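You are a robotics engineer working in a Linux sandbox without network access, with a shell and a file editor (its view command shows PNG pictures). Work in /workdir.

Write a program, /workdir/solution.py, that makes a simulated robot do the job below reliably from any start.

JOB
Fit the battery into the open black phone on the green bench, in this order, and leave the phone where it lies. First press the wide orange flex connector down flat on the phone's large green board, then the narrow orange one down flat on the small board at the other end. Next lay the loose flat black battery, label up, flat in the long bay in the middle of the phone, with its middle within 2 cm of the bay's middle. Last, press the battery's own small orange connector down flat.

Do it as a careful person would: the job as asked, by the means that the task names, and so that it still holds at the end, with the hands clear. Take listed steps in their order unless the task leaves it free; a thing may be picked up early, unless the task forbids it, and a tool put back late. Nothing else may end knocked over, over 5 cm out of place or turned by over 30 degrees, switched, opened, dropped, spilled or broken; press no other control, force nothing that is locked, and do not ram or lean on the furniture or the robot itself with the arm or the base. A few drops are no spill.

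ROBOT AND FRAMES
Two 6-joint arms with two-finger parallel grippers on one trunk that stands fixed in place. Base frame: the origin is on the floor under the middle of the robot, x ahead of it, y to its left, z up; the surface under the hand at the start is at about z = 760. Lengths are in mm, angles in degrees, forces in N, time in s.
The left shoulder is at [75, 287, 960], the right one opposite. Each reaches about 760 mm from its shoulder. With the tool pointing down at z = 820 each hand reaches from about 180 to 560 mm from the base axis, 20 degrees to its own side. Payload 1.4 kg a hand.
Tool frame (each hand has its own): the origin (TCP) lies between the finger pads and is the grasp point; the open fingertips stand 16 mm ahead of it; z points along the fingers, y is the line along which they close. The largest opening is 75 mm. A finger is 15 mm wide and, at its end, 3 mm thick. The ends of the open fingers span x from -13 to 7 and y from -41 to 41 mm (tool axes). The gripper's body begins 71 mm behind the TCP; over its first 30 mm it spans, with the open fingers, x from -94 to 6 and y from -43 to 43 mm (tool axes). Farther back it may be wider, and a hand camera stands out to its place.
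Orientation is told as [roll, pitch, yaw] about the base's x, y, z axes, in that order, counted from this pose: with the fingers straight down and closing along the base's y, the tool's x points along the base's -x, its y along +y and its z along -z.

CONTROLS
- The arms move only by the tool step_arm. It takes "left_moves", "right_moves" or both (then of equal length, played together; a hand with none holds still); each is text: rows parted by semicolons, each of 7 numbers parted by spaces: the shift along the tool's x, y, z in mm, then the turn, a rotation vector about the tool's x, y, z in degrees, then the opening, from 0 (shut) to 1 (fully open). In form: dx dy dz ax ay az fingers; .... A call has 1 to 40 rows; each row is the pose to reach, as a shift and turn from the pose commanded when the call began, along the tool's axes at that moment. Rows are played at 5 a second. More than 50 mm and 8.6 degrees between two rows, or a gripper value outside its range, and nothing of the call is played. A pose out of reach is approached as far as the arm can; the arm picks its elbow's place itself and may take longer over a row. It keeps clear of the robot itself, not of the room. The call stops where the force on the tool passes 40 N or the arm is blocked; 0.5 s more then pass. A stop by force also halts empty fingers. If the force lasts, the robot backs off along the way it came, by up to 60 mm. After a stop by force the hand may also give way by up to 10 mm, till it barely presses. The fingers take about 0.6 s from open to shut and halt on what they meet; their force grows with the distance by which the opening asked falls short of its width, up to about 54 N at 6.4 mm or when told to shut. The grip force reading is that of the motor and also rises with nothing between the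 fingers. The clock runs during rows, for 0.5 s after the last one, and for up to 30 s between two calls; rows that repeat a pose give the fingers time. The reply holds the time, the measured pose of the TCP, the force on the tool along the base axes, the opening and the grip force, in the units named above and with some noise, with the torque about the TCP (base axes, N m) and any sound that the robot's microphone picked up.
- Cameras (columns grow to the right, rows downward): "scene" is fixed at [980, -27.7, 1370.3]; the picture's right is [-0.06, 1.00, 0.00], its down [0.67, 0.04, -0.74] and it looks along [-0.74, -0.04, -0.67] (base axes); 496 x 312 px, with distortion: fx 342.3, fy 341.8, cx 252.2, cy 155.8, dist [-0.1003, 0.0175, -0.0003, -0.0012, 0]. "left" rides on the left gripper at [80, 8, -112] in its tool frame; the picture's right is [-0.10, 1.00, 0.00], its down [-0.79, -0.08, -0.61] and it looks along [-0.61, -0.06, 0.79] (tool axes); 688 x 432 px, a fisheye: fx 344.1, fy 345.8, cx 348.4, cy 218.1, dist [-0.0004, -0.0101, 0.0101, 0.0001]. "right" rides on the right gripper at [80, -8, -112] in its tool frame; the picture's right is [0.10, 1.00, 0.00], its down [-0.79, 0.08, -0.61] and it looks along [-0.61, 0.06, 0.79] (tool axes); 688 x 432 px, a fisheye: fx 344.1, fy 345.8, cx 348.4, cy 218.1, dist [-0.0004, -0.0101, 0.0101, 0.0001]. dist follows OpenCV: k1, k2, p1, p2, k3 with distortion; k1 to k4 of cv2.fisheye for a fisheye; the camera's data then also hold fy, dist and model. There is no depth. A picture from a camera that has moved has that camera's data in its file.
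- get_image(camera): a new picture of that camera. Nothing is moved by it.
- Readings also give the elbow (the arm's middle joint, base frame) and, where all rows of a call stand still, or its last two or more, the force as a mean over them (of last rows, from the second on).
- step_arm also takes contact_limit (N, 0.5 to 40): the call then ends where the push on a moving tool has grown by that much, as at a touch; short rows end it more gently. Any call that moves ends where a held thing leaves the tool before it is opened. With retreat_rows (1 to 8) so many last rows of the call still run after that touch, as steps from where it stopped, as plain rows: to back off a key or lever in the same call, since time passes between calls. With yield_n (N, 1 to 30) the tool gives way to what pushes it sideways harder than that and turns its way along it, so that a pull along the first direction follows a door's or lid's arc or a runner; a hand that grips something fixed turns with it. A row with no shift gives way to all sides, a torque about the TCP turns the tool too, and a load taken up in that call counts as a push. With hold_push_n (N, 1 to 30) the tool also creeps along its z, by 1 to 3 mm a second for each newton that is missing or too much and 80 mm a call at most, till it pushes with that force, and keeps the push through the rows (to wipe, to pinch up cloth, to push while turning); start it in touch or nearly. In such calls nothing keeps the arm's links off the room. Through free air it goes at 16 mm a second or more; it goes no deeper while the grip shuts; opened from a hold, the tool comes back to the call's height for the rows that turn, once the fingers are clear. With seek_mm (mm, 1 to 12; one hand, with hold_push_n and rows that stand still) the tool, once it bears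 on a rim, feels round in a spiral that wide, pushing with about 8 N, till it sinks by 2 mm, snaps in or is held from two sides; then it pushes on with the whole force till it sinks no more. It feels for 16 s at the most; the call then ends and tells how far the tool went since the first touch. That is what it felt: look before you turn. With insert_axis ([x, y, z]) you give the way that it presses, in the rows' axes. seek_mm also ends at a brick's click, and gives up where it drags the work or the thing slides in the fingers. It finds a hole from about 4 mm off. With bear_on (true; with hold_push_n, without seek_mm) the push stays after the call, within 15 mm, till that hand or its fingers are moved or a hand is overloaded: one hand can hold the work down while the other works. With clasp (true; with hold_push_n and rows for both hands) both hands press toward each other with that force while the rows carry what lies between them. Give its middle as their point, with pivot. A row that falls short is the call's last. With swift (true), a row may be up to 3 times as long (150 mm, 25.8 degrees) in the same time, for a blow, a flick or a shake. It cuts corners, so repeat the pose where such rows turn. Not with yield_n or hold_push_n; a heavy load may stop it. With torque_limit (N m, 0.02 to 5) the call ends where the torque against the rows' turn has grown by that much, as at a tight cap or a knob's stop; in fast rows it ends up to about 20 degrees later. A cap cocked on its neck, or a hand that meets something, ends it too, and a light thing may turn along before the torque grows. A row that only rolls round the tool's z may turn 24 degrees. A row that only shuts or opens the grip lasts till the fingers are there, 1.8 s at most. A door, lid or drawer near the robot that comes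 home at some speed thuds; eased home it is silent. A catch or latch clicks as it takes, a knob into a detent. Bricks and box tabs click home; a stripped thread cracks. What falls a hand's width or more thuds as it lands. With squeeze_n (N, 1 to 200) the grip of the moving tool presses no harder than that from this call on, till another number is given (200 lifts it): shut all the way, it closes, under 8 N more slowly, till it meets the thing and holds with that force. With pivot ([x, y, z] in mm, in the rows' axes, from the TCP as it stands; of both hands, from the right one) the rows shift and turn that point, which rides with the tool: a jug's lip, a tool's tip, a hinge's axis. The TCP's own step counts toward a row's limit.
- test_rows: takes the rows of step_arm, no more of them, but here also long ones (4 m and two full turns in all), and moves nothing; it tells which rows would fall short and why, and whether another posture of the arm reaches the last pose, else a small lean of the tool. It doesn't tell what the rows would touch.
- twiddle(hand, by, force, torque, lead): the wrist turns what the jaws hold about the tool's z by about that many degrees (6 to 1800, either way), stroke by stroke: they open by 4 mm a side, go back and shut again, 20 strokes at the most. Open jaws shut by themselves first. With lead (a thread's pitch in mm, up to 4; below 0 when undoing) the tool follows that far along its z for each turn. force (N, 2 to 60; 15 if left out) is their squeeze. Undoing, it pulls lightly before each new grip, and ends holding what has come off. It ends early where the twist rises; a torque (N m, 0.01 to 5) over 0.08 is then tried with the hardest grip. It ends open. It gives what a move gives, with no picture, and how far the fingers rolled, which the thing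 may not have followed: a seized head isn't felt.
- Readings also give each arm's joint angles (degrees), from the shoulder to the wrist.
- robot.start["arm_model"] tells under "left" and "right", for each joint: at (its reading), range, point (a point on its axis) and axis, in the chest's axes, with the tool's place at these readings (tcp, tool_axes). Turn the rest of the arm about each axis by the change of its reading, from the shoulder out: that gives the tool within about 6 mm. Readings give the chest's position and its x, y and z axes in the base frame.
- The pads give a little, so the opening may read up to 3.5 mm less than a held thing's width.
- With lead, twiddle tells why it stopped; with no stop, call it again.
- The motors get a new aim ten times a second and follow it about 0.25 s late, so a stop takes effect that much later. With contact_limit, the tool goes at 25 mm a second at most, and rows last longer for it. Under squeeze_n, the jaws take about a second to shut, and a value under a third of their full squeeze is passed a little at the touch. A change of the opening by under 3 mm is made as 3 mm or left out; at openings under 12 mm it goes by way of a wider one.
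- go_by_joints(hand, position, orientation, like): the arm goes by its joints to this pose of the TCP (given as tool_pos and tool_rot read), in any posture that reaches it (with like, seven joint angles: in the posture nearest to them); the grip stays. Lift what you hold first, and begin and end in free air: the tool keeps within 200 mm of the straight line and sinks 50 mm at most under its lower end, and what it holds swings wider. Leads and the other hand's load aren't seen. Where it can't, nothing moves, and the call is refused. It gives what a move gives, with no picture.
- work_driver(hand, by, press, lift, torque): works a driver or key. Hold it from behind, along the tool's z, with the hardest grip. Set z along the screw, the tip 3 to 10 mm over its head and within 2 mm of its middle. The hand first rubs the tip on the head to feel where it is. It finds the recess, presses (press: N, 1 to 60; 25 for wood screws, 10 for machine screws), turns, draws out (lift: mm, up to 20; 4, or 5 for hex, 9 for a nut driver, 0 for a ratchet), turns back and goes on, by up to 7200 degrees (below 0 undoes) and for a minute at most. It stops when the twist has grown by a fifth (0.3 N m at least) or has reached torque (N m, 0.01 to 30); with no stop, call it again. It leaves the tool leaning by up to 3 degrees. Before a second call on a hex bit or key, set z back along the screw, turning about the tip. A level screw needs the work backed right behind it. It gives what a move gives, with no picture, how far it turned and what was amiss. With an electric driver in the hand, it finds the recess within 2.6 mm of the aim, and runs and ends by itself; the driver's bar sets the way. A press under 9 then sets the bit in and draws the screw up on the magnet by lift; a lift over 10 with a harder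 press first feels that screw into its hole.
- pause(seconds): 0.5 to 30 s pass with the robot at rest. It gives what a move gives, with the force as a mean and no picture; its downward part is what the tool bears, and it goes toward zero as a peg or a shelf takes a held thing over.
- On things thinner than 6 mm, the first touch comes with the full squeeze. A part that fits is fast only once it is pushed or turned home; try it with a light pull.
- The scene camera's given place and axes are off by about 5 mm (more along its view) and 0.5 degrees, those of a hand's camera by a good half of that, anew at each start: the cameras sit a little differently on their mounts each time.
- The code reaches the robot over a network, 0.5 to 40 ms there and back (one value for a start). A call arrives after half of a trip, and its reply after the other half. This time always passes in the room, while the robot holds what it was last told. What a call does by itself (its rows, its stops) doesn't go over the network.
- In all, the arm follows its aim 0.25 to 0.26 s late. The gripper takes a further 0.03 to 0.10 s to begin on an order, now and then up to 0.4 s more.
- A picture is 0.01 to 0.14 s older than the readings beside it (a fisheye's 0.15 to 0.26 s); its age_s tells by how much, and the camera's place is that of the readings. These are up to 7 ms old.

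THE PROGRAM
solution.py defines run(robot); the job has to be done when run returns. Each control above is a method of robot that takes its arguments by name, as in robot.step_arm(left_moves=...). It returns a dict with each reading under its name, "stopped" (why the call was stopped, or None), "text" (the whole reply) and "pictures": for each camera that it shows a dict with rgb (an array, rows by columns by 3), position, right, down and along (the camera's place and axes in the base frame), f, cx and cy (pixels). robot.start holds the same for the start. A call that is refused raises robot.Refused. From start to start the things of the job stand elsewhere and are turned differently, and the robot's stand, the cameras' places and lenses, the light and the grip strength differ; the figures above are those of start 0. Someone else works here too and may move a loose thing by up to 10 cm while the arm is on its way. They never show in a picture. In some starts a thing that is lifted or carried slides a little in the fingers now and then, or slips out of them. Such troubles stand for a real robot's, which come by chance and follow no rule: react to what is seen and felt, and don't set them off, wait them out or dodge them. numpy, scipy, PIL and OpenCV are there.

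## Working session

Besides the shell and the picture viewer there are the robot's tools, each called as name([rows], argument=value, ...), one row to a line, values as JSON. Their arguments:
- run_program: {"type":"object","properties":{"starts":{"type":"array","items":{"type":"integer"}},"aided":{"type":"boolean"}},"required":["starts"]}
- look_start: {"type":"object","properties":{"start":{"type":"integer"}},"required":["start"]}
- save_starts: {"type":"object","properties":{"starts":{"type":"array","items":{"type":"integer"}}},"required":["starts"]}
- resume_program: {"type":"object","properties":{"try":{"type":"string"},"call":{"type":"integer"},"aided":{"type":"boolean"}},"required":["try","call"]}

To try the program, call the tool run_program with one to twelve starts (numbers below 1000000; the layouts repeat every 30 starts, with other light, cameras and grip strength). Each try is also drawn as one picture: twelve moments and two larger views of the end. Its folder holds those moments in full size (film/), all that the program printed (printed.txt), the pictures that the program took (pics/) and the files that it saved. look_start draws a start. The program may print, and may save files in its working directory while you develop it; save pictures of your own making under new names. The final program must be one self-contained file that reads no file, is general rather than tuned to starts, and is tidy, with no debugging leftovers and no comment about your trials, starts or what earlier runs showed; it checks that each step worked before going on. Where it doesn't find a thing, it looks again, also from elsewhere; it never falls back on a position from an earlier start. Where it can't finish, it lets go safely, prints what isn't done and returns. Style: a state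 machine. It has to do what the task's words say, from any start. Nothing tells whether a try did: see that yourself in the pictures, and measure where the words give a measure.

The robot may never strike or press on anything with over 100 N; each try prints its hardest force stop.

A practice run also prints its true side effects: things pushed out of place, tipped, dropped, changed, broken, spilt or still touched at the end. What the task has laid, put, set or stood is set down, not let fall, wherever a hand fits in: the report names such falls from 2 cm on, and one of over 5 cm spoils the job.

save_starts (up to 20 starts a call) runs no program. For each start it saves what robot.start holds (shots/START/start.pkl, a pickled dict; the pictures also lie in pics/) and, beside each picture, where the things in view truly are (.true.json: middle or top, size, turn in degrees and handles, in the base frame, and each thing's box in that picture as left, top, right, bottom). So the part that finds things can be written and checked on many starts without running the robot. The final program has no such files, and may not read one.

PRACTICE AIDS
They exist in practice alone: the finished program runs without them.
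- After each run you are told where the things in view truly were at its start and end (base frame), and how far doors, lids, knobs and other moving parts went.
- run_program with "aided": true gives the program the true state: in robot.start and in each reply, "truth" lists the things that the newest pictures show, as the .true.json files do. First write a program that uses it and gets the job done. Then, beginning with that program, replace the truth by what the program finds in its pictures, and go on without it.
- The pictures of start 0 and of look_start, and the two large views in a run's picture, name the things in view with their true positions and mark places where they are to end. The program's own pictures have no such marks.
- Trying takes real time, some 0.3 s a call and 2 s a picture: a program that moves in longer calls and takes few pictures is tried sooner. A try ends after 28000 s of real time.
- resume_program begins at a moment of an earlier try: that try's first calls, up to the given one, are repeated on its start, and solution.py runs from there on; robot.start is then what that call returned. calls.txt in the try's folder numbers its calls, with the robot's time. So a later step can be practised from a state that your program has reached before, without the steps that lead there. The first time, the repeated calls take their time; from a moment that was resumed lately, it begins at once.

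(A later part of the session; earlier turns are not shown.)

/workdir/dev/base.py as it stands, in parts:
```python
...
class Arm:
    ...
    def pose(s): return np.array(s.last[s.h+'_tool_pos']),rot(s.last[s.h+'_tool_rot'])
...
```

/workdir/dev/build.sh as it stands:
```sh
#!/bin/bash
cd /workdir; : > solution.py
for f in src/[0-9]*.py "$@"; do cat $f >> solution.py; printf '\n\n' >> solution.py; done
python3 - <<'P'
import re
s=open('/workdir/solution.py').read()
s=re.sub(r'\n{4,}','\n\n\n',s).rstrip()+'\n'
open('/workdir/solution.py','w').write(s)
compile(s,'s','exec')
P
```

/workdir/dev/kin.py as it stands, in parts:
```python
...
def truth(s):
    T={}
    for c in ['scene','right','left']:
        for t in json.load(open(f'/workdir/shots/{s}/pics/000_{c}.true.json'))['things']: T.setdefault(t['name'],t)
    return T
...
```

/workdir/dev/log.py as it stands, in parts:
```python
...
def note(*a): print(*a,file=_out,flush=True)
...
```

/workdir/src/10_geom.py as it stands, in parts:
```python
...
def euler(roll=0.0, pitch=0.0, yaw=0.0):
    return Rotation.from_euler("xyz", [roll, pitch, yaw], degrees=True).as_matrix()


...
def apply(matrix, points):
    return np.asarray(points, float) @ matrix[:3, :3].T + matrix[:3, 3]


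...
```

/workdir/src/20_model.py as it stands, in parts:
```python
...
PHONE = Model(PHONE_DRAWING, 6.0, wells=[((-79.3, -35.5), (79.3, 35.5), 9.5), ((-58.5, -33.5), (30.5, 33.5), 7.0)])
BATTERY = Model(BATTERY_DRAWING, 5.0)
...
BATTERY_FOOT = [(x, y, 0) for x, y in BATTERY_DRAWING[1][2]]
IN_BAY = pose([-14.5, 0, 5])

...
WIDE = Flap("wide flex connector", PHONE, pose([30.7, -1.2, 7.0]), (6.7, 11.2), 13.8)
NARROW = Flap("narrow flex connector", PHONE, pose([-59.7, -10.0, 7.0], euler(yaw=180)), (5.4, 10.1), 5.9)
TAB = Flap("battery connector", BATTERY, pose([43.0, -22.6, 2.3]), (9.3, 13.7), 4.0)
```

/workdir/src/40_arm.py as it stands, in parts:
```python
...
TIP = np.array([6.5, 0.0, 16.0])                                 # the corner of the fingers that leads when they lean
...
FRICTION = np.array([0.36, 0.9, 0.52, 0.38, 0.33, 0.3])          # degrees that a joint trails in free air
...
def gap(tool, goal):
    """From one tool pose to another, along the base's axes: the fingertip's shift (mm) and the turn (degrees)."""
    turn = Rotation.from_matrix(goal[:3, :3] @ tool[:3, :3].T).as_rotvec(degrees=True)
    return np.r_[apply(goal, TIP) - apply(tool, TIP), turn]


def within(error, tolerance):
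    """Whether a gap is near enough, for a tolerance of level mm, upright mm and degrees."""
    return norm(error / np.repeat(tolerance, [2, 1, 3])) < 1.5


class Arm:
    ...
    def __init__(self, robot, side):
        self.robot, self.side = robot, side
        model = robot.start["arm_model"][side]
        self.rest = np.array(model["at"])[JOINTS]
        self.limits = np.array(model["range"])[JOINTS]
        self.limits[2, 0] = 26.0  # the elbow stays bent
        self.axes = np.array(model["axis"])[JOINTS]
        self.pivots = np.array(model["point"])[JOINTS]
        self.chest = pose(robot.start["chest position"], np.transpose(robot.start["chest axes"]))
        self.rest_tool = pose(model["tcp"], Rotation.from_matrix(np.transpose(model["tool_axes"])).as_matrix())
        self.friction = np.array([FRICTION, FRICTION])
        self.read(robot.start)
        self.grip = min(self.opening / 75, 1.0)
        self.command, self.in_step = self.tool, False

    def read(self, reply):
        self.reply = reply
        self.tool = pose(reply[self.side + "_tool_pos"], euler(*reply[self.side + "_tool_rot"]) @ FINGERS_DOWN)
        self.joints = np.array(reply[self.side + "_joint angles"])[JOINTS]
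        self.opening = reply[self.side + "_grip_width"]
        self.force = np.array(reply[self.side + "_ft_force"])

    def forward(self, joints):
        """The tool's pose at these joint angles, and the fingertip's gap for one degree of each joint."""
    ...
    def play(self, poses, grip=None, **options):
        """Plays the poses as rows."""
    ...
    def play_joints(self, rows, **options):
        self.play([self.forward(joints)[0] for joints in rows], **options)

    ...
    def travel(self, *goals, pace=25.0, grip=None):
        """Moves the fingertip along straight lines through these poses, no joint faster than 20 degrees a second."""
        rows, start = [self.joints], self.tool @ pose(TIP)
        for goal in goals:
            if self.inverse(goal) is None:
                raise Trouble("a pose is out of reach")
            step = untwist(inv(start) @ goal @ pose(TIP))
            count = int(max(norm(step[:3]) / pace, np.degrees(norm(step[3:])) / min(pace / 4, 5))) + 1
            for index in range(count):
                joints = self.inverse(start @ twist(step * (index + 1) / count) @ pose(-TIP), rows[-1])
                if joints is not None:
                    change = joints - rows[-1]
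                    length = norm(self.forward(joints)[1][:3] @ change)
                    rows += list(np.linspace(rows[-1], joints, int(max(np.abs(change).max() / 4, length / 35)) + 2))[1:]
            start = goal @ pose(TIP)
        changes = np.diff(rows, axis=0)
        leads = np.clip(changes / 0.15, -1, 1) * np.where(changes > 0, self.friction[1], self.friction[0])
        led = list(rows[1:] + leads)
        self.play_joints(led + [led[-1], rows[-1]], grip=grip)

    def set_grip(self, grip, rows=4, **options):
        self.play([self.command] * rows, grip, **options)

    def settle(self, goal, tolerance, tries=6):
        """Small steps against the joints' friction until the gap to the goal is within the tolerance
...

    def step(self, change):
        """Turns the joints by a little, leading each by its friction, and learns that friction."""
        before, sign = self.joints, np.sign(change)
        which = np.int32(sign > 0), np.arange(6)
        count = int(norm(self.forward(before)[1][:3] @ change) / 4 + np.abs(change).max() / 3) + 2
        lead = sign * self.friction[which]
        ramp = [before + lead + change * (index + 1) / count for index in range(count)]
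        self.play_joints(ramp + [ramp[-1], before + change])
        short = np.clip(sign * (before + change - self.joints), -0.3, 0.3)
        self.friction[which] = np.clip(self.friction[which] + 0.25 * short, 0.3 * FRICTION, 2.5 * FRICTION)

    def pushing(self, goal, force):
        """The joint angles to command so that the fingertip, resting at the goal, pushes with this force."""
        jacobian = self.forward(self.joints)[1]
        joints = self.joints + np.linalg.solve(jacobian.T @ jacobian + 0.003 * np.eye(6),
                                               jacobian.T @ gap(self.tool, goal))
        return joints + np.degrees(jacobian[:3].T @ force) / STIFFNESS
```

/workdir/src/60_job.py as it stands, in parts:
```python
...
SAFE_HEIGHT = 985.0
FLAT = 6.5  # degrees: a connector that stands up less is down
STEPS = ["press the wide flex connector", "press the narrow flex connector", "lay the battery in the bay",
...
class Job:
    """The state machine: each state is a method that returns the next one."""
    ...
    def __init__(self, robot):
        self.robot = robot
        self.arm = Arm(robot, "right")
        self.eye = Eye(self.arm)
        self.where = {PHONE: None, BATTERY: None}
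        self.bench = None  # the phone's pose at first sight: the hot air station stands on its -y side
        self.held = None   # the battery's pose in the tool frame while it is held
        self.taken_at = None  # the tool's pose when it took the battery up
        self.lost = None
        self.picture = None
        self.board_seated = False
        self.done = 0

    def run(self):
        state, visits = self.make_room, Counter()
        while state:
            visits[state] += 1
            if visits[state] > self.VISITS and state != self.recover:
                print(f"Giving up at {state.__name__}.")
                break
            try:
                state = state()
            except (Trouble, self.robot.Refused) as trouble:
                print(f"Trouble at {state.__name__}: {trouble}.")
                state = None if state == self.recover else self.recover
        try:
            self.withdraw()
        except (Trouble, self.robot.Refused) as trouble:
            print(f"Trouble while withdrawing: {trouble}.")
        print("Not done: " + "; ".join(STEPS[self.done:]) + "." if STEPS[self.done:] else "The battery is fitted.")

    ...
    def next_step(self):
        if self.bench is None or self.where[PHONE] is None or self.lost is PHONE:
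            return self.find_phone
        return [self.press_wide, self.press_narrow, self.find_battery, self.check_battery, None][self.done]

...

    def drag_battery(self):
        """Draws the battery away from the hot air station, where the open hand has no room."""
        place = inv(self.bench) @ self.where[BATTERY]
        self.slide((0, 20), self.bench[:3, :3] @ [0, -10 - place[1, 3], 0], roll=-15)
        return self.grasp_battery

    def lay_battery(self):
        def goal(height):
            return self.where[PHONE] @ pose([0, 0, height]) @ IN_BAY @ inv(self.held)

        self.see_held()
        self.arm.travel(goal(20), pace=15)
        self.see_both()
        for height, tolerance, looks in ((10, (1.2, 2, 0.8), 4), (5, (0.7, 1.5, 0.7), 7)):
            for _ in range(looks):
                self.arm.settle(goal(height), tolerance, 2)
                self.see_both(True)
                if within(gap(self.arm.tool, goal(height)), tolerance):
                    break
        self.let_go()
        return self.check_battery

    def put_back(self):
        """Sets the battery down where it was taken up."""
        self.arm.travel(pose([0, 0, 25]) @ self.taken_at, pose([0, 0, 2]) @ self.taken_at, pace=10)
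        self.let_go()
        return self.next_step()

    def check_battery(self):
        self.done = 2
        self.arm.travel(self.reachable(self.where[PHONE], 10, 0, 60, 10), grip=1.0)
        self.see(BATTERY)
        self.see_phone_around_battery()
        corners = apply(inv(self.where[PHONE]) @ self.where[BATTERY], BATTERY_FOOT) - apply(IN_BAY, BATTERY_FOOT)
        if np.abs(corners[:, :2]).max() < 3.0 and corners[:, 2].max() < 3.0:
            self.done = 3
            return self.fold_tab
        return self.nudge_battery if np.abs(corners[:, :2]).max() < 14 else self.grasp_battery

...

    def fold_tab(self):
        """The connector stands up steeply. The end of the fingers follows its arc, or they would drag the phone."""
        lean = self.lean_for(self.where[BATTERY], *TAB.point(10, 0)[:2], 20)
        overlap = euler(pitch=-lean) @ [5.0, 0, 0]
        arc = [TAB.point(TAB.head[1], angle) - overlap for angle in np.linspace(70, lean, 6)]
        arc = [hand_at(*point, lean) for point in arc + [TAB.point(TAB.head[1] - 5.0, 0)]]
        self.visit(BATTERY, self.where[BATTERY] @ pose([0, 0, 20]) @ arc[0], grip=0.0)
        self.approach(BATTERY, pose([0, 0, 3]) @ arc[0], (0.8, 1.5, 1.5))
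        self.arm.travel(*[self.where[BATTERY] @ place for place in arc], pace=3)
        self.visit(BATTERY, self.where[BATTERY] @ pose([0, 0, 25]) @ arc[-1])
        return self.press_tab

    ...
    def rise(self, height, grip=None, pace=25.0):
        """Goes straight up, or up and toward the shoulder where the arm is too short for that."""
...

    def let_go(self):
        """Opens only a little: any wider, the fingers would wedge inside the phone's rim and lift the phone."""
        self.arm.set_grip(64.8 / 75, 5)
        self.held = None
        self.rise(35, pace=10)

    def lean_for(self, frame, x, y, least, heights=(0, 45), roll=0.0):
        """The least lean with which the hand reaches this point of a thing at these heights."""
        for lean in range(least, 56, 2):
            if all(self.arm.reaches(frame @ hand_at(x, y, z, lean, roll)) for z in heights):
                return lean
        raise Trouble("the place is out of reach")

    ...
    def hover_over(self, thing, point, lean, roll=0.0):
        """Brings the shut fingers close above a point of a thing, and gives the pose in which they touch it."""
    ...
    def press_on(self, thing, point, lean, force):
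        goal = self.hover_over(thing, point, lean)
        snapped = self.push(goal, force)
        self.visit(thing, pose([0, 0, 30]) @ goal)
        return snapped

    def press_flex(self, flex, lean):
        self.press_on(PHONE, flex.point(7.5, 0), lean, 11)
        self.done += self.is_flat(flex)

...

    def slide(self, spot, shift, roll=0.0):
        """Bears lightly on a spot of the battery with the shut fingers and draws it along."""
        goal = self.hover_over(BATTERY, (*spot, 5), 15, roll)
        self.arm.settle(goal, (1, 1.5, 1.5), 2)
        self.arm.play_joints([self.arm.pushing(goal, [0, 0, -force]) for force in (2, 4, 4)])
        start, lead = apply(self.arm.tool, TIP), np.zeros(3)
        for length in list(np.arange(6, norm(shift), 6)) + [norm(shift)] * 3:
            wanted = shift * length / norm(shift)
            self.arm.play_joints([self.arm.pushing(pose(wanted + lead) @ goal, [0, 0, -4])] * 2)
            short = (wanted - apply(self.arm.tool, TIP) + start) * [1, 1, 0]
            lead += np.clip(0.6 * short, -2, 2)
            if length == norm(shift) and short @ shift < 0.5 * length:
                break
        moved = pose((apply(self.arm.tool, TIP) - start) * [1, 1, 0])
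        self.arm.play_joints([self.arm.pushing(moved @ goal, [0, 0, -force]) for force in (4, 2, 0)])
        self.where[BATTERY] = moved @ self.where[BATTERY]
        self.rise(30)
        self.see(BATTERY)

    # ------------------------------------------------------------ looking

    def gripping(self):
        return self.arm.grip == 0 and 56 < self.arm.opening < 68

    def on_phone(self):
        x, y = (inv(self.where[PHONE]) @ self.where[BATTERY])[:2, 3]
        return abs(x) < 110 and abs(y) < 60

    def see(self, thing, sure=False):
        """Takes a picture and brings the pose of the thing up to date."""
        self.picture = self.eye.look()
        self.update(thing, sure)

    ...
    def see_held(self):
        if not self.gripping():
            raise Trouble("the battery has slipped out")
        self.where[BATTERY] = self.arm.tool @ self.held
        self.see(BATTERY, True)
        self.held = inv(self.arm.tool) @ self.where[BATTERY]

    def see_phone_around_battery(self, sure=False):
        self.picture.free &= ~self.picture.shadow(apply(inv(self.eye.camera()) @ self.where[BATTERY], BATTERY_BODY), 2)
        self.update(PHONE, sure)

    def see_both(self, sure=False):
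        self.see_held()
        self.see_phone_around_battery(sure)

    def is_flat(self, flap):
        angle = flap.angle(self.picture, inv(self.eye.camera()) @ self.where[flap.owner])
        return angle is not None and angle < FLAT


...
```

```bash
cd /workdir; python3 - <<'E'
def edit(path,*pairs):
    s=open(path).read()
    for a,b in pairs:
        if isinstance(a,tuple):
            i=s.index(a[0]);j=s.index(a[1],i);s=s[:i]+b+s[j:]
        else:
            assert s.count(a)==1,(a,s.count(a));s=s.replace(a,b)
    open(path,'w').write(s)
open('dev/ed.py','w').write('''def edit(path,*pairs):
    s=open(path).read()
    for a,b in pairs:
        if isinstance(a,tuple):
            i=s.index(a[0]);j=s.index(a[1],i);s=s[:i]+b+s[j:]
        else:
            assert s.count(a)==1,(a,s.count(a));s=s.replace(a,b)
    open(path,'w').write(s)
''')
edit('src/20_model.py',("(9.3, 13.7), 4.0)","(8.9, 13.3), 4.0)"),("IN_BAY = pose([-14.5, 0, 5])","IN_BAY = pose([-13.5, 0, 5])"))
edit('src/40_arm.py',
("        self.friction = np.array([FRICTION, FRICTION])\n","        self.friction, self.sag = FRICTION, np.zeros(6)\n"),
("self.play([self.forward(joints)[0] for joints in rows], **options)","self.play([self.forward(joints + self.sag)[0] for joints in rows], **options)"),
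(("        changes = np.diff(rows, axis=0)","        self.play_joints(led"),"        led = list(rows[1:] + np.clip(np.diff(rows, axis=0) / 0.15, -1, 1) * self.friction)\n"),
(("    def step(self, change):","    def pushing("),'''    def step(self, change):
        """Turns the joints by a little, leading each by its friction, and learns that friction and the sag."""
        before, sign = self.joints, np.sign(change)
        count = int(norm(self.forward(before)[1][:3] @ change) / 4 + np.abs(change).max() / 3) + 2
        ramp = [before + sign * self.friction + change * (index + 1) / count for index in range(count)]
        self.play_joints(ramp + [ramp[-1], before + change])
        short = np.clip(before + change - self.joints, -0.4, 0.4)
        self.sag = np.clip(self.sag + 0.3 * short, -0.8, 0.8)
        self.friction = np.clip(self.friction + 0.15 * sign * short, 0.3 * FRICTION, 2.5 * FRICTION)

'''))
edit('src/60_job.py',
(("    def drag_battery(self):","    def put_back(self):"),'''    def drag_battery(self):
        """Draws the battery away from the hot air station, where the open hand has no room."""
        place = (inv(self.bench) @ self.where[BATTERY])[:3, 3]
        target = apply(self.bench, [place[0], -12, place[2]])
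        self.slide((0, 10), lambda: target - self.where[BATTERY][:3, 3], roll=-15)
        return self.grasp_battery

    def lay_battery(self):
        def goal(height):
            """The tool's pose with the battery over the bay and the fingertips at this height."""
            seated = IN_BAY @ inv(self.held)
            return self.where[PHONE] @ pose([0, 0, height - apply(seated, TIP)[2]]) @ seated

        self.see_held()
        self.arm.travel(goal(27), pace=15)
        self.see_both()
        for height, tolerance, looks in ((RIM + 7, (1.5, 2, 0.8), 3), (RIM + 3, (0.7, 1.1, 0.8), 9)):
            for _ in range(looks):
                self.arm.settle(goal(height), tolerance, 2)
                self.see_both(True)
                if within(gap(self.arm.tool, goal(height)), tolerance):
                    break
        self.let_go(clear=apply(inv(self.where[PHONE]) @ self.arm.tool, TIP)[2] > RIM + 1)
        return self.check_battery

'''),
("FLAT = 6.5","RIM = 9.5  # the height of the phone's rim\nFLAT = 6.5"),
(("    def let_go(self):","    def lean_for("),'''    def let_go(self, clear=True):
        """Unless they are clear of the phone's rim, the fingers open only a little, or they would wedge in it."""
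        if clear:
            self.arm.set_grip(1.0)
        if self.arm.opening < 72:
            self.arm.set_grip(64.8 / 75, 5)
        self.held = None
        self.rise(35, pace=10)

'''),
(("        corners = apply(inv(self.where[PHONE])","    def fold_tab(self):"),'''        shifts = apply(inv(self.where[PHONE]) @ self.where[BATTERY], BATTERY_FOOT) - apply(IN_BAY, BATTERY_FOOT)
        along, across, up = shifts.mean(0)[0], np.abs(shifts[:, 1]).max(), shifts[:, 2].max()
        slack = 1.0 if self.visits[self.nudge_battery] < 2 else 2.0
        if -2.3 * slack < along < 3.0 * slack and across < 4.8 and up < 1.5 * slack:
            self.done = 3
            return self.fold_tab
        return self.nudge_battery if abs(along) < 40 and across < 25 else self.grasp_battery

    def nudge_battery(self):
        """Slides the battery, where it has caught on the bay's edge, by the end that is farther out."""
        def missing(x):
            return apply(self.where[PHONE] @ IN_BAY, [x, 0, 5]) - apply(self.where[BATTERY], [x, 0, 5])

        x = max((-32, 25), key=lambda x: norm(missing(x)[:2]) - 0.05 * x)
        self.slide((x, 0), lambda: missing(x))
        return self.check_battery

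'''),
(("    def slide(self","    # ------------------------------------------------------------ looking"),'''    def slide(self, spot, missing, roll=0.0):
        """Bears lightly on a spot of the battery with the shut fingers and draws it, looking after each step,
        by the shift that `missing` tells."""
        way = missing() * [1, 1, 0]
        direction, length = way / norm(way), 0.0
        goal = self.hover_over(BATTERY, (*spot, 5), 15, roll)
        self.arm.settle(goal, (1, 1.5, 1.5), 2)
        self.arm.play_joints([self.arm.pushing(goal, [0, 0, -force]) for force in (2, 3, 3)])
        start, left = self.arm.tool, norm(way)
        while left > 0.7 and length < norm(way) + 16:
            length += np.clip(left, 2, 7)
            self.arm.play_joints([self.arm.pushing(pose(length * direction) @ goal, [0, 0, -3])] * 2)
            self.see_all()
            left = missing() @ direction
        moved = pose(gap(start, self.arm.tool)[:3] * [1, 1, 0])
        self.arm.play_joints([self.arm.pushing(moved @ goal, [0, 0, -force]) for force in (3, 1.5, 0)])
        self.rise(30)
        self.see(BATTERY)

'''),
("    def is_flat(",'''    def see_all(self):
        self.see(BATTERY)
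        if self.on_phone():
            self.see_phone_around_battery()

    def is_flat('''),
("        state, visits = self.make_room, Counter()\n","        state, visits = self.make_room, self.visits\n"),
("        self.done = 0\n","        self.done = 0\n        self.visits = Counter()\n"),
)
E
cat > dev/x5.py <<'E'
# skip the flexes' presses (but seat the board), lay the battery with an offset that depends on the layout
_OFF=eval(open('/workdir/dev/off.txt').read()) if False else OFFSETS
def _pw(self):
    self.press_on(PHONE,(54,0,9.4),20,26);self.press_flex(WIDE,20);self.done=2;return self.next_step()
_pw.__name__='press_wide';Job.press_wide=_pw
_lay=Job.lay_battery
def _lay2(self):
    global IN_BAY
    if self.visits[self.lay_battery]>1: return _lay(self)
    t=self.robot.truth['phone battery'] if not hasattr(self,'c0') else None
    keep=IN_BAY;u,v,a=_OFF[_KEY[0]];IN_BAY=keep@pose([u,v,0],euler(yaw=a));note('OFFSET',u,v,a)
    try: return _lay(self)
    finally: IN_BAY=keep
_lay2.__name__='lay_battery';Job.lay_battery=_lay2
_KEY=[];_run=run
def run(robot):
    _KEY.append(tuple(int(x) for x in [t for t in robot.start['truth'] if t['name']=='phone battery'][0]['centre'][:2]));_run(robot)
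E
cat > dev/mis.sh <<'E'
#!/bin/bash
# mis.sh "{start:(u,v,yaw),...}"
cd /workdir; python3 - "$1" > dev/_off.py <<'P'
import sys;sys.path.insert(0,'dev');import kin
print('OFFSETS=',{tuple(int(x) for x in kin.truth(s%30)['phone battery']['centre'][:2]):o for s,o in eval(sys.argv[1]).items()})
P
dev/build.sh dev/log.py dev/_off.py dev/x5.py
E
chmod +x dev/mis.sh; dev/mis.sh "{2:(3,0,0),4:(-6,0,0),10:(8,7,5),11:(-14,-10,-8)}"; cat dev/_off.py
```

```text
OFFSETS= {(592, -22): (3, 0, 0), (499, 79): (-6, 0, 0), (528, -27): (8, 7, 5), (518, 61): (-14, -10, -8)}
```

run_program(starts=[2,4,10,11], aided=true)

```text
start 2: the program ran to its end; ended at 178 s after 174 calls; force stops 0; side effects: none; picture: runs/021_start2/film.png
truly, at the start (base frame, mm): wide flex connector middle [500.0, -107.0, 770.0], turned to 24.1 degrees (shut 0.0, open 100.0); narrow flex connector middle [432.0, -184.0, 770.0], turned to 22.0 degrees (shut 0.0, open 100.0); phone battery middle [592.0, -22.0, 762.0], turned -135.0 degrees; open black phone middle [473.0, -131.0, 766.0], turned -136.0 degrees; antenna lead middle [286.0, -228.0, 761.0]; charging board middle [417.0, -176.0, 767.0], turned -136.0 degrees; insulating tape roll middle [376.0, -332.0, 768.0], turned -135.0 degrees; screw tray middle [303.0, -380.0, 769.0], turned -135.0 degrees; pry stick middle [379.0, -367.0, 762.0], turned -29.0 degrees; packed screen guard middle [475.0, -129.0, 761.0], turned -136.0 degrees; USB plug middle [481.0, 187.0, 745.0], turned -47.0 degrees; main board middle [513.0, -93.0, 768.0], turned -138.0 degrees; phone charger middle [513.0, 217.0, 745.0], turned -47.0 degrees; cross-head precision screwdriver middle [370.0, -476.0, 767.0], turned -140.0 degrees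; opening pick middle [293.0, -476.0, 761.0], turned -135.0 degrees; charger socket switch middle [486.0, 266.0, 739.0], turned to 11.0 degrees (shut -11.0, open 11.0)
truly, at the end (base frame, mm): wide flex connector middle [504.0, -103.0, 768.0], turned to 1.5 degrees (shut 0.0, open 100.0); narrow flex connector middle [436.0, -181.0, 770.0], turned to 21.8 degrees (shut 0.0, open 100.0); phone battery middle [465.0, -139.0, 769.0], turned -137.0 degrees; open black phone middle [476.0, -128.0, 766.0], turned -136.0 degrees; battery connector middle [518.0, -121.0, 769.0], turned to -0.0 degrees (shut 0.0, open 100.0); station power switch middle [627.0, -132.0, 859.0], turned to -11.0 degrees (shut -11.0, open 11.0); main board middle [517.0, -90.0, 767.0], turned -139.0 degrees; air dial middle [619.0, -127.0, 800.0], turned to 135.0 degrees (shut 0.0, open 270.0); packed screen guard middle [476.0, -129.0, 761.0], turned -137.0 degrees; heat dial middle [654.0, -92.0, 800.0], turned to 135.0 degrees (shut 0.0, open 270.0); charging board middle [420.0, -173.0, 767.0], turned -136.0 degrees; front camera module middle [438.0, -225.0, 762.0], turned -135.0 degrees; hot air station middle [759.0, -176.0, 844.0], turned -135.0 degrees; insulating tape roll middle [376.0, -332.0, 768.0], turned -135.0 degrees; back cover middle [626.0, -357.0, 761.0], turned -132.0 degrees; antenna lead middle [286.0, -228.0, 761.0]
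truly, parts that move: wide flex connector turns from 0 (shut) to 100 (open) degrees: 24.1 at the start, 1.2 to 24.1 on the way, 1.5 at the end; narrow flex connector turns from 0 (shut) to 100 (open) degrees: 22 at the start, 21.8 to 22 on the way, 21.8 at the end; charger socket switch turns from -11 (shut) to 11 (open) degrees: 11 at the start, 11 to 11 on the way, 11 at the end; station power switch turns from -11 (shut) to 11 (open) degrees: -11 at the start, -11 to -11 on the way, -11 at the end; spare socket switch turns from -11 (shut) to 11 (open) degrees: -11 at the start, -11 to -11 on the way, -11 at the end; air dial turns from 0 (shut) to 270 (open) degrees: 135 at the start, 135 to 135 on the way, 135 at the end; heat dial turns from 0 (shut) to 270 (open) degrees: 135 at the start, 135 to 135 on the way, 135 at the end; tweezer arm turns from 0 (shut) to 4 (open) degrees: -0 at the start, -0 to -0 on the way, -0 at the end
The battery is fitted.

start 4: the program ran to its end; ended at 141 s after 125 calls; force stops 0; side effects: none; picture: runs/021_start4/film.png
truly, at the start (base frame, mm): wide flex connector middle [429.0, -36.0, 770.0], turned to 24.1 degrees (shut 0.0, open 100.0); narrow flex connector middle [362.0, -113.0, 770.0], turned to 22.0 degrees (shut 0.0, open 100.0); phone battery middle [499.0, 79.0, 762.0], turned -135.0 degrees; open black phone middle [402.0, -61.0, 766.0], turned -136.0 degrees; USB plug middle [410.0, 258.0, 745.0], turned -47.0 degrees; phone charger middle [442.0, 288.0, 745.0], turned -47.0 degrees; charging board middle [346.0, -106.0, 767.0], turned -136.0 degrees; front camera module middle [367.0, -154.0, 762.0], turned -135.0 degrees; antenna lead middle [215.0, -157.0, 761.0];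 charger socket switch middle [415.0, 337.0, 739.0], turned to 11.0 degrees (shut -11.0, open 11.0); insulating tape roll middle [306.0, -261.0, 768.0], turned -135.0 degrees; spare socket switch middle [400.0, 353.0, 739.0], turned to -11.0 degrees (shut -11.0, open 11.0); packed screen guard middle [404.0, -59.0, 761.0], turned -136.0 degrees; pry stick middle [309.0, -297.0, 762.0], turned -29.0 degrees; screw tray middle [233.0, -310.0, 769.0], turned -135.0 degrees; main board middle [442.0, -22.0, 768.0], turned -138.0 degrees
truly, at the end (base frame, mm): wide flex connector middle [431.0, -35.0, 768.0], turned to 1.4 degrees (shut 0.0, open 100.0); narrow flex connector middle [362.0, -113.0, 768.0], turned to 2.0 degrees (shut 0.0, open 100.0); phone battery middle [392.0, -71.0, 769.0], turned -135.0 degrees; open black phone middle [403.0, -60.0, 766.0], turned -136.0 degrees; battery connector middle [444.0, -51.0, 769.0], turned to -0.0 degrees (shut 0.0, open 100.0); station power switch middle [556.0, -61.0, 859.0], turned to -11.0 degrees (shut -11.0, open 11.0); main board middle [444.0, -22.0, 767.0], turned -138.0 degrees; air dial middle [549.0, -57.0, 800.0], turned to 135.0 degrees (shut 0.0, open 270.0); packed screen guard middle [405.0, -58.0, 761.0], turned -136.0 degrees; heat dial middle [584.0, -22.0, 800.0], turned to 135.0 degrees (shut 0.0, open 270.0); charging board middle [347.0, -105.0, 767.0], turned -136.0 degrees; front camera module middle [367.0, -154.0, 762.0], turned -135.0 degrees; hot air station middle [688.0, -105.0, 844.0], turned -135.0 degrees; insulating tape roll middle [306.0, -261.0, 768.0], turned -135.0 degrees; antenna lead middle [215.0, -157.0, 761.0]; back cover middle [555.0, -286.0, 761.0], turned -132.0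 degrees
truly, parts that move: wide flex connector turns from 0 (shut) to 100 (open) degrees: 24.1 at the start, 1.2 to 24.1 on the way, 1.4 at the end; narrow flex connector turns from 0 (shut) to 100 (open) degrees: 22 at the start, 1.2 to 22 on the way, 2 at the end; charger socket switch turns from -11 (shut) to 11 (open) degrees: 11 at the start, 11 to 11 on the way, 11 at the end; spare socket switch turns from -11 (shut) to 11 (open) degrees: -11 at the start, -11 to -11 on the way, -11 at the end; station power switch turns from -11 (shut) to 11 (open) degrees: -11 at the start, -11 to -11 on the way, -11 at the end; air dial turns from 0 (shut) to 270 (open) degrees: 135 at the start, 135 to 135 on the way, 135 at the end; tweezer arm turns from 0 (shut) to 4 (open) degrees: -0 at the start, -0 to -0 on the way, -0 at the end; heat dial turns from 0 (shut) to 270 (open) degrees: 135 at the start, 135 to 135 on the way, 135 at the end
The battery is fitted.

start 10: the program ran to its end; ended at 178 s after 176 calls; force stops 0; side effects: none; picture: runs/021_start10/film.png
truly, at the start (base frame, mm): wide flex connector middle [465.0, -142.0, 770.0], turned to 24.1 degrees (shut 0.0, open 100.0); narrow flex connector middle [397.0, -219.0, 770.0], turned to 22.0 degrees (shut 0.0, open 100.0); phone battery middle [528.0, -27.0, 762.0], turned -135.0 degrees; open black phone middle [437.0, -167.0, 766.0], turned -136.0 degrees; antenna lead middle [251.0, -263.0, 761.0]; charging board middle [382.0, -212.0, 767.0], turned -136.0 degrees; insulating tape roll middle [341.0, -367.0, 768.0], turned -135.0 degrees; pry stick middle [344.0, -403.0, 762.0], turned -29.0 degrees; USB plug middle [446.0, 152.0, 745.0], turned -47.0 degrees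; screw tray middle [268.0, -416.0, 769.0], turned -135.0 degrees; packed screen guard middle [440.0, -165.0, 761.0], turned -136.0 degrees; main board middle [478.0, -128.0, 768.0], turned -138.0 degrees; phone charger middle [478.0, 182.0, 745.0], turned -47.0 degrees; station power switch middle [591.0, -167.0, 859.0], turned to -11.0 degrees (shut -11.0, open 11.0); charger socket switch middle [450.0, 230.0, 739.0], turned to 11.0 degrees (shut -11.0, open 11.0); spare socket switch middle [435.0, 246.0, 739.0], turned to -11.0 degrees (shut -11.0, open 11.0)
truly, at the end (base frame, mm): wide flex connector middle [467.0, -140.0, 768.0], turned to 1.4 degrees (shut 0.0, open 100.0); narrow flex connector middle [399.0, -217.0, 770.0], turned to 21.7 degrees (shut 0.0, open 100.0); phone battery middle [428.0, -175.0, 769.0], turned -140.0 degrees; open black phone middle [439.0, -165.0, 766.0], turned -137.0 degrees; battery connector middle [482.0, -161.0, 769.0], turned to -0.0 degrees (shut 0.0, open 100.0); station power switch middle [591.0, -167.0, 859.0], turned to -11.0 degrees (shut -11.0, open 11.0); main board middle [480.0, -127.0, 767.0], turned -139.0 degrees; packed screen guard middle [441.0, -164.0, 761.0], turned -137.0 degrees; air dial middle [584.0, -163.0, 800.0], turned to 135.0 degrees (shut 0.0, open 270.0); charging board middle [383.0, -210.0, 767.0], turned -137.0 degrees; heat dial middle [619.0, -128.0, 800.0], turned to 135.0 degrees (shut 0.0, open 270.0); front camera module middle [402.0, -260.0, 762.0], turned -135.0 degrees; hot air station middle [723.0, -211.0, 844.0], turned -135.0 degrees; insulating tape roll middle [341.0, -367.0, 768.0], turned -135.0 degrees; antenna lead middle [251.0, -263.0, 761.0]; back cover middle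 [590.0, -392.0, 761.0], turned -132.0 degrees
truly, parts that move: wide flex connector turns from 0 (shut) to 100 (open) degrees: 24.1 at the start, 1.2 to 24.1 on the way, 1.4 at the end; narrow flex connector turns from 0 (shut) to 100 (open) degrees: 22 at the start, 21.7 to 22 on the way, 21.7 at the end; station power switch turns from -11 (shut) to 11 (open) degrees: -11 at the start, -11 to -11 on the way, -11 at the end; charger socket switch turns from -11 (shut) to 11 (open) degrees: 11 at the start, 11 to 11 on the way, 11 at the end; spare socket switch turns from -11 (shut) to 11 (open) degrees: -11 at the start, -11 to -11 on the way, -11 at the end; air dial turns from 0 (shut) to 270 (open) degrees: 135 at the start, 135 to 135 on the way, 135 at the end; heat dial turns from 0 (shut) to 270 (open) degrees: 135 at the start, 135 to 135 on the way, 135 at the end; tweezer arm turns from 0 (shut) to 4 (open) degrees: -0 at the start, -0 to -0 on the way, -0 at the end
The battery is fitted.

start 11: the program ran to its end; ended at 149 s after 136 calls; force stops 0; side effects: none; picture: runs/021_start11/film.png
truly, at the start (base frame, mm): wide flex connector middle [465.0, -71.0, 770.0], turned to 24.1 degrees (shut 0.0, open 100.0); narrow flex connector middle [397.0, -148.0, 770.0], turned to 22.0 degrees (shut 0.0, open 100.0); phone battery middle [518.0, 61.0, 762.0], turned -135.0 degrees; open black phone middle [437.0, -96.0, 766.0], turned -136.0 degrees; charging board middle [382.0, -141.0, 767.0], turned -136.0 degrees; front camera module middle [402.0, -189.0, 762.0], turned -135.0 degrees; antenna lead middle [251.0, -192.0, 761.0]; packed screen guard middle [440.0, -94.0, 761.0], turned -136.0 degrees; insulating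 tape roll middle [341.0, -296.0, 768.0], turned -135.0 degrees; main board middle [478.0, -57.0, 768.0], turned -138.0 degrees; pry stick middle [344.0, -332.0, 762.0], turned -29.0 degrees; station power switch middle [591.0, -96.0, 859.0], turned to -11.0 degrees (shut -11.0, open 11.0); screw tray middle [268.0, -345.0, 769.0], turned -135.0 degrees; air dial middle [584.0, -92.0, 800.0], turned to 135.0 degrees (shut 0.0, open 270.0); USB plug middle [446.0, 223.0, 745.0], turned -47.0 degrees; cross-head precision screwdriver middle [335.0, -441.0, 767.0], turned -140.0 degrees
truly, at the end (base frame, mm): wide flex connector middle [465.0, -71.0, 768.0], turned to 1.4 degrees (shut 0.0, open 100.0); narrow flex connector middle [397.0, -149.0, 768.0], turned to 8.4 degrees (shut 0.0, open 100.0); phone battery middle [427.0, -107.0, 769.0], turned -140.0 degrees; open black phone middle [438.0, -96.0, 766.0], turned -136.0 degrees; battery connector middle [481.0, -91.0, 769.0], turned to -0.0 degrees (shut 0.0, open 100.0); station power switch middle [591.0, -96.0, 859.0], turned to -11.0 degrees (shut -11.0, open 11.0); power key middle [478.0, -111.0, 766.0], slid to -0.0 (shut 0.0, open 1.0); main board middle [478.0, -58.0, 767.0], turned -138.0 degrees; packed screen guard middle [440.0, -94.0, 761.0], turned -137.0 degrees; air dial middle [584.0, -92.0, 800.0], turned to 135.0 degrees (shut 0.0, open 270.0); charging board middle [382.0, -141.0, 767.0], turned -136.0 degrees; heat dial middle [619.0, -57.0, 800.0], turned to 135.0 degrees (shut 0.0, open 270.0); front camera module middle [402.0, -189.0, 762.0], turned -135.0 degrees; hot air station middle [723.0, -141.0, 844.0], turned -135.0 degrees; insulating tape roll middle [341.0, -296.0, 768.0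], turned -135.0 degrees; antenna lead middle [251.0, -192.0, 761.0]
truly, parts that move: wide flex connector turns from 0 (shut) to 100 (open) degrees: 24.1 at the start, 1.2 to 24.1 on the way, 1.4 at the end; narrow flex connector turns from 0 (shut) to 100 (open) degrees: 22 at the start, 8.4 to 22 on the way, 8.4 at the end; station power switch turns from -11 (shut) to 11 (open) degrees: -11 at the start, -11 to -11 on the way, -11 at the end; air dial turns from 0 (shut) to 270 (open) degrees: 135 at the start, 135 to 135 on the way, 135 at the end; spare socket switch turns from -11 (shut) to 11 (open) degrees: -11 at the start, -11 to -11 on the way, -11 at the end; charger socket switch turns from -11 (shut) to 11 (open) degrees: 11 at the start, 11 to 11 on the way, 11 at the end; heat dial turns from 0 (shut) to 270 (open) degrees: 135 at the start, 135 to 135 on the way, 135 at the end; tweezer arm turns from 0 (shut) to 4 (open) degrees: -0 at the start, -0 to -0 on the way, -0 at the end
The battery is fitted.
```

```bash
cd /workdir; cat > dev/ts.sh <<'E'
#!/bin/bash
# compact trace from a pattern on
cd /workdir; for d in runs/$1*; do echo "## $d"; sed -n "/${2:-== lay_battery}/,\$p" $d/trace.txt | grep -E "${3:-==|bay:|STOP|find|OFFS|angle|^end}" | sed -E 's/lean \[[^]]*\] //; s/ sh [0-9.]+ n [0-9]+//; s/ +/ /g; s/open [0-9.]+$//; s/P tip \[[^]]* ([-0-9.]+) ?\]/z\1/' | cut -c1-110 | awk '/bay:/{sub(/bay: /,"");printf "%s;",$0;p=1;next}{if(p)print "";p=0;print}'; done
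E
chmod +x dev/ts.sh; dev/ts.sh 021
```

```text
## runs/021_start10
57 == lay_battery 1.3 | 21.9 | 55.0 | 439,-166,766 y-136 t0 | 526,-27,787 y-135 t0 
 60 z27.7 -0.8 1.3 21.7 0.4 -0.1 0.2; 63 z16.8 -0.9 -1.1 11.0 -0.2 0.6 -0.1; 65 z10.9 -0.1 0.4 5.1 0.4 0.6 -0.1; 68 z13.2 -0.5 1.3 7.4 0.5 0.5 0.3; 71 z13. 0.3 -1.3 7.2 -0.2 0.3 -0.1; 74 z12.9 -0.2 0.3 7.0 0.2 0.4 -0.0;
76 == check_battery 1.3 | 21.9 | 54.9 | 439,-166,766 y-136 t0 | 430,-165,771 y-132 t5 
 78 z60.1 7.7 7.1 4.0 4.9 -0.6 4.9;
78 == nudge_battery 1.3 | 21.9 | 54.9 | 439,-166,766 y-136 t0 | 430,-165,771 y-132 t5 
 89 z12.6 7.9 7.2 3.4 6.7 -2.5 4.6; 91 z11.6 0.9 2.5 1.4 3.2 -2.6 2.5; 93 z11.6 0.3 2.2 1.7 2.2 -1.9 2.9;
96 == check_battery 1.3 | 21.9 | 54.8 | 439,-167,766 y-136 t0 | 427,-175,769 y-134 t0 
 98 z59.6 -0.2 2.0 1.6 0.8 1.1 2.9;
98 == nudge_battery 1.3 | 21.9 | 54.8 | 439,-167,766 y-136 t0 | 427,-175,769 y-134 t0 
 110 z11.3 -0.3 2.1 0.9 0.0 0.7 2.7; 112 z11.3 -0.3 1.9 0.9 0.4 0.6 2.8; 114 z11. -0.0 -0.5 0.7 1.2 1.1 5.0; 116 z11.1 -0.1 -0.5 0.7 1.4 0.7 2.1;
119 == check_battery 1.4 | 21.8 | 54.7 | 439,-166,766 y-137 t0 | 429,-177,769 y-135 t0 
 121 z60.2 -1.8 -0.4 1.8 1.1 1.4 2.2;
121 == nudge_battery 1.4 | 21.8 | 54.7 | 439,-166,766 y-137 t0 | 429,-177,769 y-135 t0 
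 133 z11.1 -1.8 -0.4 1.3 2.7 -1.2 1.9; 135 z11.1 -1.6 -0.4 1.3 2.5 -1.3 1.7; 137 z11.1 -1.7 -0.4 1.5 2.2 -1.1 1.7; 139 z11.1 -1.5 -0.1 1.5 2.0 -0.7 1.7; 141 z11.2 -1.6 -0.0 1.8 2.1 -0.8 1.6; 143 z11.1 -1.3 0.1 1.3 2.1 -0.9 0.9; 145 z11.3 -0.8 0.2 1.3 1.9 -1.1 -3.3;
148 == check_battery 1.4 | 21.8 | 54.7 | 440,-165,766 y-137 t0 | 429,-175,769 y-141 t0 
 150 z58.5 -0.8 0.1 1.2 1.2 1.2 -3.3;
150 == fold_tab 1.4 | 21.8 | 54.7 | 440,-165,766 y-137 t0 | 429,-175,769 y-141 t0 
160 == press_tab 1.4 | 21.8 | 0.7 | 440,-165,766 y-137 t0 | 429,-175,769 y-141 t0 
 angle battery connector 2.0 1.4 | 21.7 | -0.0 | 439,-165,766 y-137 t0 | 428,-175,769 y-140 t0
175 == withdraw 1.4 | 21.7 | -0.0 | 439,-165,766 y-137 t0 | 428,-175,769 y-140 t0 
end 176 1.4 | 21.7 | -0.0 | 439,-165,766 y-137 t0 | 428,-175,769 y-140 t0 4
## runs/021_start11
56 == lay_battery 1.3 | 21.9 | 55.0 | 438,-96,766 y-136 t0 | 516,59,779 y-135 t1 
 59 z24.6 -4.8 5.8 18.5 0.2 0.9 -0.1; 62 z14.3 -1.2 -0.0 8.2 0.1 0.3 -0.1; 65 z10.6 -1.3 0.1 4.6 0.1 0.3 -0.0; 68 z12.2 -0.8 -0.4 6.1 -0.1 -0.1 0.1;
70 == check_battery 1.3 | 8.5 | 54.7 | 438,-96,766 y-136 t0 | 423,-124,771 y-144 t5 
 72 z62.7 -15.2 -9.9 2.0 -4.8 1.0 -7.8;
72 == nudge_battery 1.3 | 8.5 | 54.7 | 438,-96,766 y-136 t0 | 423,-124,771 y-144 t5 
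 89 z13. -15.7 -10.1 2.8 -5.8 1.7 -7.8; 91 z12.6 -14.8 -9.5 2.4 -5.7 1.4 -7.5; 93 z12.5 -9.2 -5.2 2.3 -5.3 1.4 -6.4; 95 z12.2 -4.9 -1.9 1.5 -4.5 0.6 -5.6; 97 z10.6 0.3 -0.0 -0.1 -0.2 0.1 -3.8; 99 z10.6 0.5 -0.0 -0.3 -0.4 0.0 -3.7;
102 == check_battery 1.4 | 8.4 | 54.6 | 437,-97,766 y-136 t0 | 427,-107,769 y-140 t0 
 104 z58.5 -0.1 0.2 -0.3 -0.1 -0.0 -3.6;
104 == fold_tab 1.4 | 8.4 | 54.6 | 437,-97,766 y-136 t0 | 427,-107,769 y-140 t0 
115 == press_tab 1.4 | 8.4 | -0.0 | 437,-97,766 y-136 t0 | 427,-107,769 y-140 t0 
 angle battery connector 1.0 1.4 | 8.4 | -0.0 | 438,-96,766 y-136 t0 | 427,-107,769 y-140 t0
135 == withdraw 1.4 | 8.4 | -0.0 | 438,-96,766 y-136 t0 | 427,-107,769 y-140 t0 
end 136 1.4 | 8.4 | -0.0 | 438,-96,766 y-136 t0 | 427,-107,769 y-140 t0 4
## runs/021_start2
59 == lay_battery 1.3 | 21.9 | 55.0 | 474,-131,766 y-136 t0 | 589,-23,779 y-135 t1 
 62 z21.8 -5.7 5.7 15.6 0.5 1.1 -0.1; 65 z14. -2.7 2.5 7.9 0.1 0.4 0.2; 68 z14.6 -2.2 -0.1 8.5 -0.2 -0.3 -0.2; 71 z15.6 -0.1 0.9 9.6 -0.1 -0.7 0.0; 74 z12.2 -0.7 -0.8 6.1 -0.3 -0.5 -0.4; 77 z12.3 -0.1 0.3 6.3 -0.1 -0.7 -0.0;
79 == check_battery 1.3 | 21.9 | 54.9 | 474,-131,766 y-136 t0 | 466,-138,768 y-137 t1 
 81 z60.6 3.4 0.5 0.3 0.6 -0.3 0.0;
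81 == nudge_battery 1.3 | 21.9 | 54.9 | 474,-131,766 y-136 t0 | 466,-138,768 y-137 t1 
 94 z9.7 3.3 0.6 0.1 1.4 -1.6 0.1; 96 z9.7 3.1 0.6 0.4 1.3 -1.5 0.2; 98 z9.7 3.2 0.5 0.3 1.5 -1.7 -0.1; 100 z10.7 1.3 -0.0 1.0 1.7 -1.4 -0.4; 102 z11. -1.6 -0.0 1.1 1.3 -0.9 -0.3;
105 == check_battery 1.4 | 21.9 | 54.8 | 474,-131,766 y-136 t0 | 463,-142,769 y-136 t0 
 107 z62.8 -1.1 -0.2 0.9 0.8 1.0 0.5;
107 == nudge_battery 1.4 | 21.9 | 54.8 | 474,-131,766 y-136 t0 | 463,-142,769 y-136 t0 
 124 z11.1 -1.5 -0.5 1.3 1.4 -0.4 0.4; 126 z11. -1.4 -0.4 1.3 1.5 -0.4 0.5; 128 z11. -1.3 -0.3 1.3 1.7 -0.5 0.6; 130 z11. -1.2 -0.3 1.2 1.8 -0.7 0.5; 132 z11. -1.3 -0.2 1.6 1.3 -0.6 0.7; 134 z10.9 -1.2 -0.1 1.6 1.5 -0.7 0.6; 136 z10.9 -1.0 -0.0 1.3 1.6 -0.7 0.4; 138 z10.9 -1.0 0.1 1.2 1.5 -0.4 -0.0; 140 z11. -1.2 0.0 1.4 1.3 -0.3 -0.2;
143 == check_battery 1.5 | 21.8 | 54.7 | 476,-128,766 y-136 t0 | 465,-138,769 y-137 t0 
 145 z59. -0.6 0.1 0.9 0.6 1.1 -0.4;
145 == fold_tab 1.5 | 21.8 | 54.7 | 476,-128,766 y-136 t0 | 465,-138,769 y-137 t0 
157 == press_tab 1.5 | 21.8 | -0.0 | 476,-128,766 y-136 t0 | 465,-139,769 y-138 t0 
 angle battery connector 0.0 1.5 | 21.8 | -0.0 | 476,-128,766 y-136 t0 | 465,-139,769 y-137 t0
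173 == withdraw 1.5 | 21.8 | -0.0 | 476,-128,766 y-136 t0 | 465,-139,769 y-137 t0 
end 174 1.5 | 21.8 | -0.0 | 476,-128,766 y-136 t0 | 465,-139,769 y-137 t0 4
## runs/021_start4
58 == lay_battery 1.3 | 21.9 | 55.0 | 403,-60,766 y-136 t0 | 496,77,780 y-135 t1 
 61 z26.8 -2.1 0.7 18.5 -0.3 0.5 0.1; 64 z15.7 -2.3 -0.5 7.4 -0.0 0.9 -0.1; 66 z16.2 -0.2 -0.5 7.9 0.0 0.5 -0.1; 69 z11.1 -2.2 1.1 2.8 0.5 1.0 0.2; 71 z11.6 -0.8 0.5 3.2 0.3 0.6 0.2; 73 z12.6 -0.8 0.2 4.3 0.1 0.6 0.4;
75 == check_battery 1.3 | 2.1 | 54.8 | 403,-60,766 y-136 t0 | 387,-75,769 y-136 t2 
 77 z59.3 -7.0 0.2 -0.7 -0.2 1.9 0.4;
77 == nudge_battery 1.3 | 2.1 | 54.8 | 403,-60,766 y-136 t0 | 387,-75,769 y-136 t2 
 90 z11.7 -6.8 0.2 -0.1 -0.2 2.5 0.6; 92 z10.6 -4.3 -0.2 -0.8 0.1 1.7 0.5; 94 z10.4 -0.0 0.1 -0.2 -0.2 0.1 1.7;
97 == check_battery 1.3 | 1.9 | 54.7 | 403,-61,766 y-136 t0 | 392,-71,769 y-135 t0 
 99 z58.6 0.0 0.1 -0.7 0.2 -0.2 1.7;
99 == fold_tab 1.3 | 1.9 | 54.7 | 403,-61,766 y-136 t0 | 392,-71,769 y-135 t0 
110 == press_tab 1.3 | 1.9 | -0.0 | 403,-61,766 y-136 t0 | 392,-71,769 y-135 t0 
 angle battery connector 0.0 1.4 | 2.0 | -0.0 | 403,-60,766 y-136 t0 | 392,-71,769 y-135 t0
124 == withdraw 1.4 | 2.0 | -0.0 | 403,-60,766 y-136 t0 | 392,-71,769 y-135 t0 
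end 125 1.4 | 2.0 | -0.0 | 403,-60,766 y-136 t0 | 392,-71,769 y-135 t0 4
```

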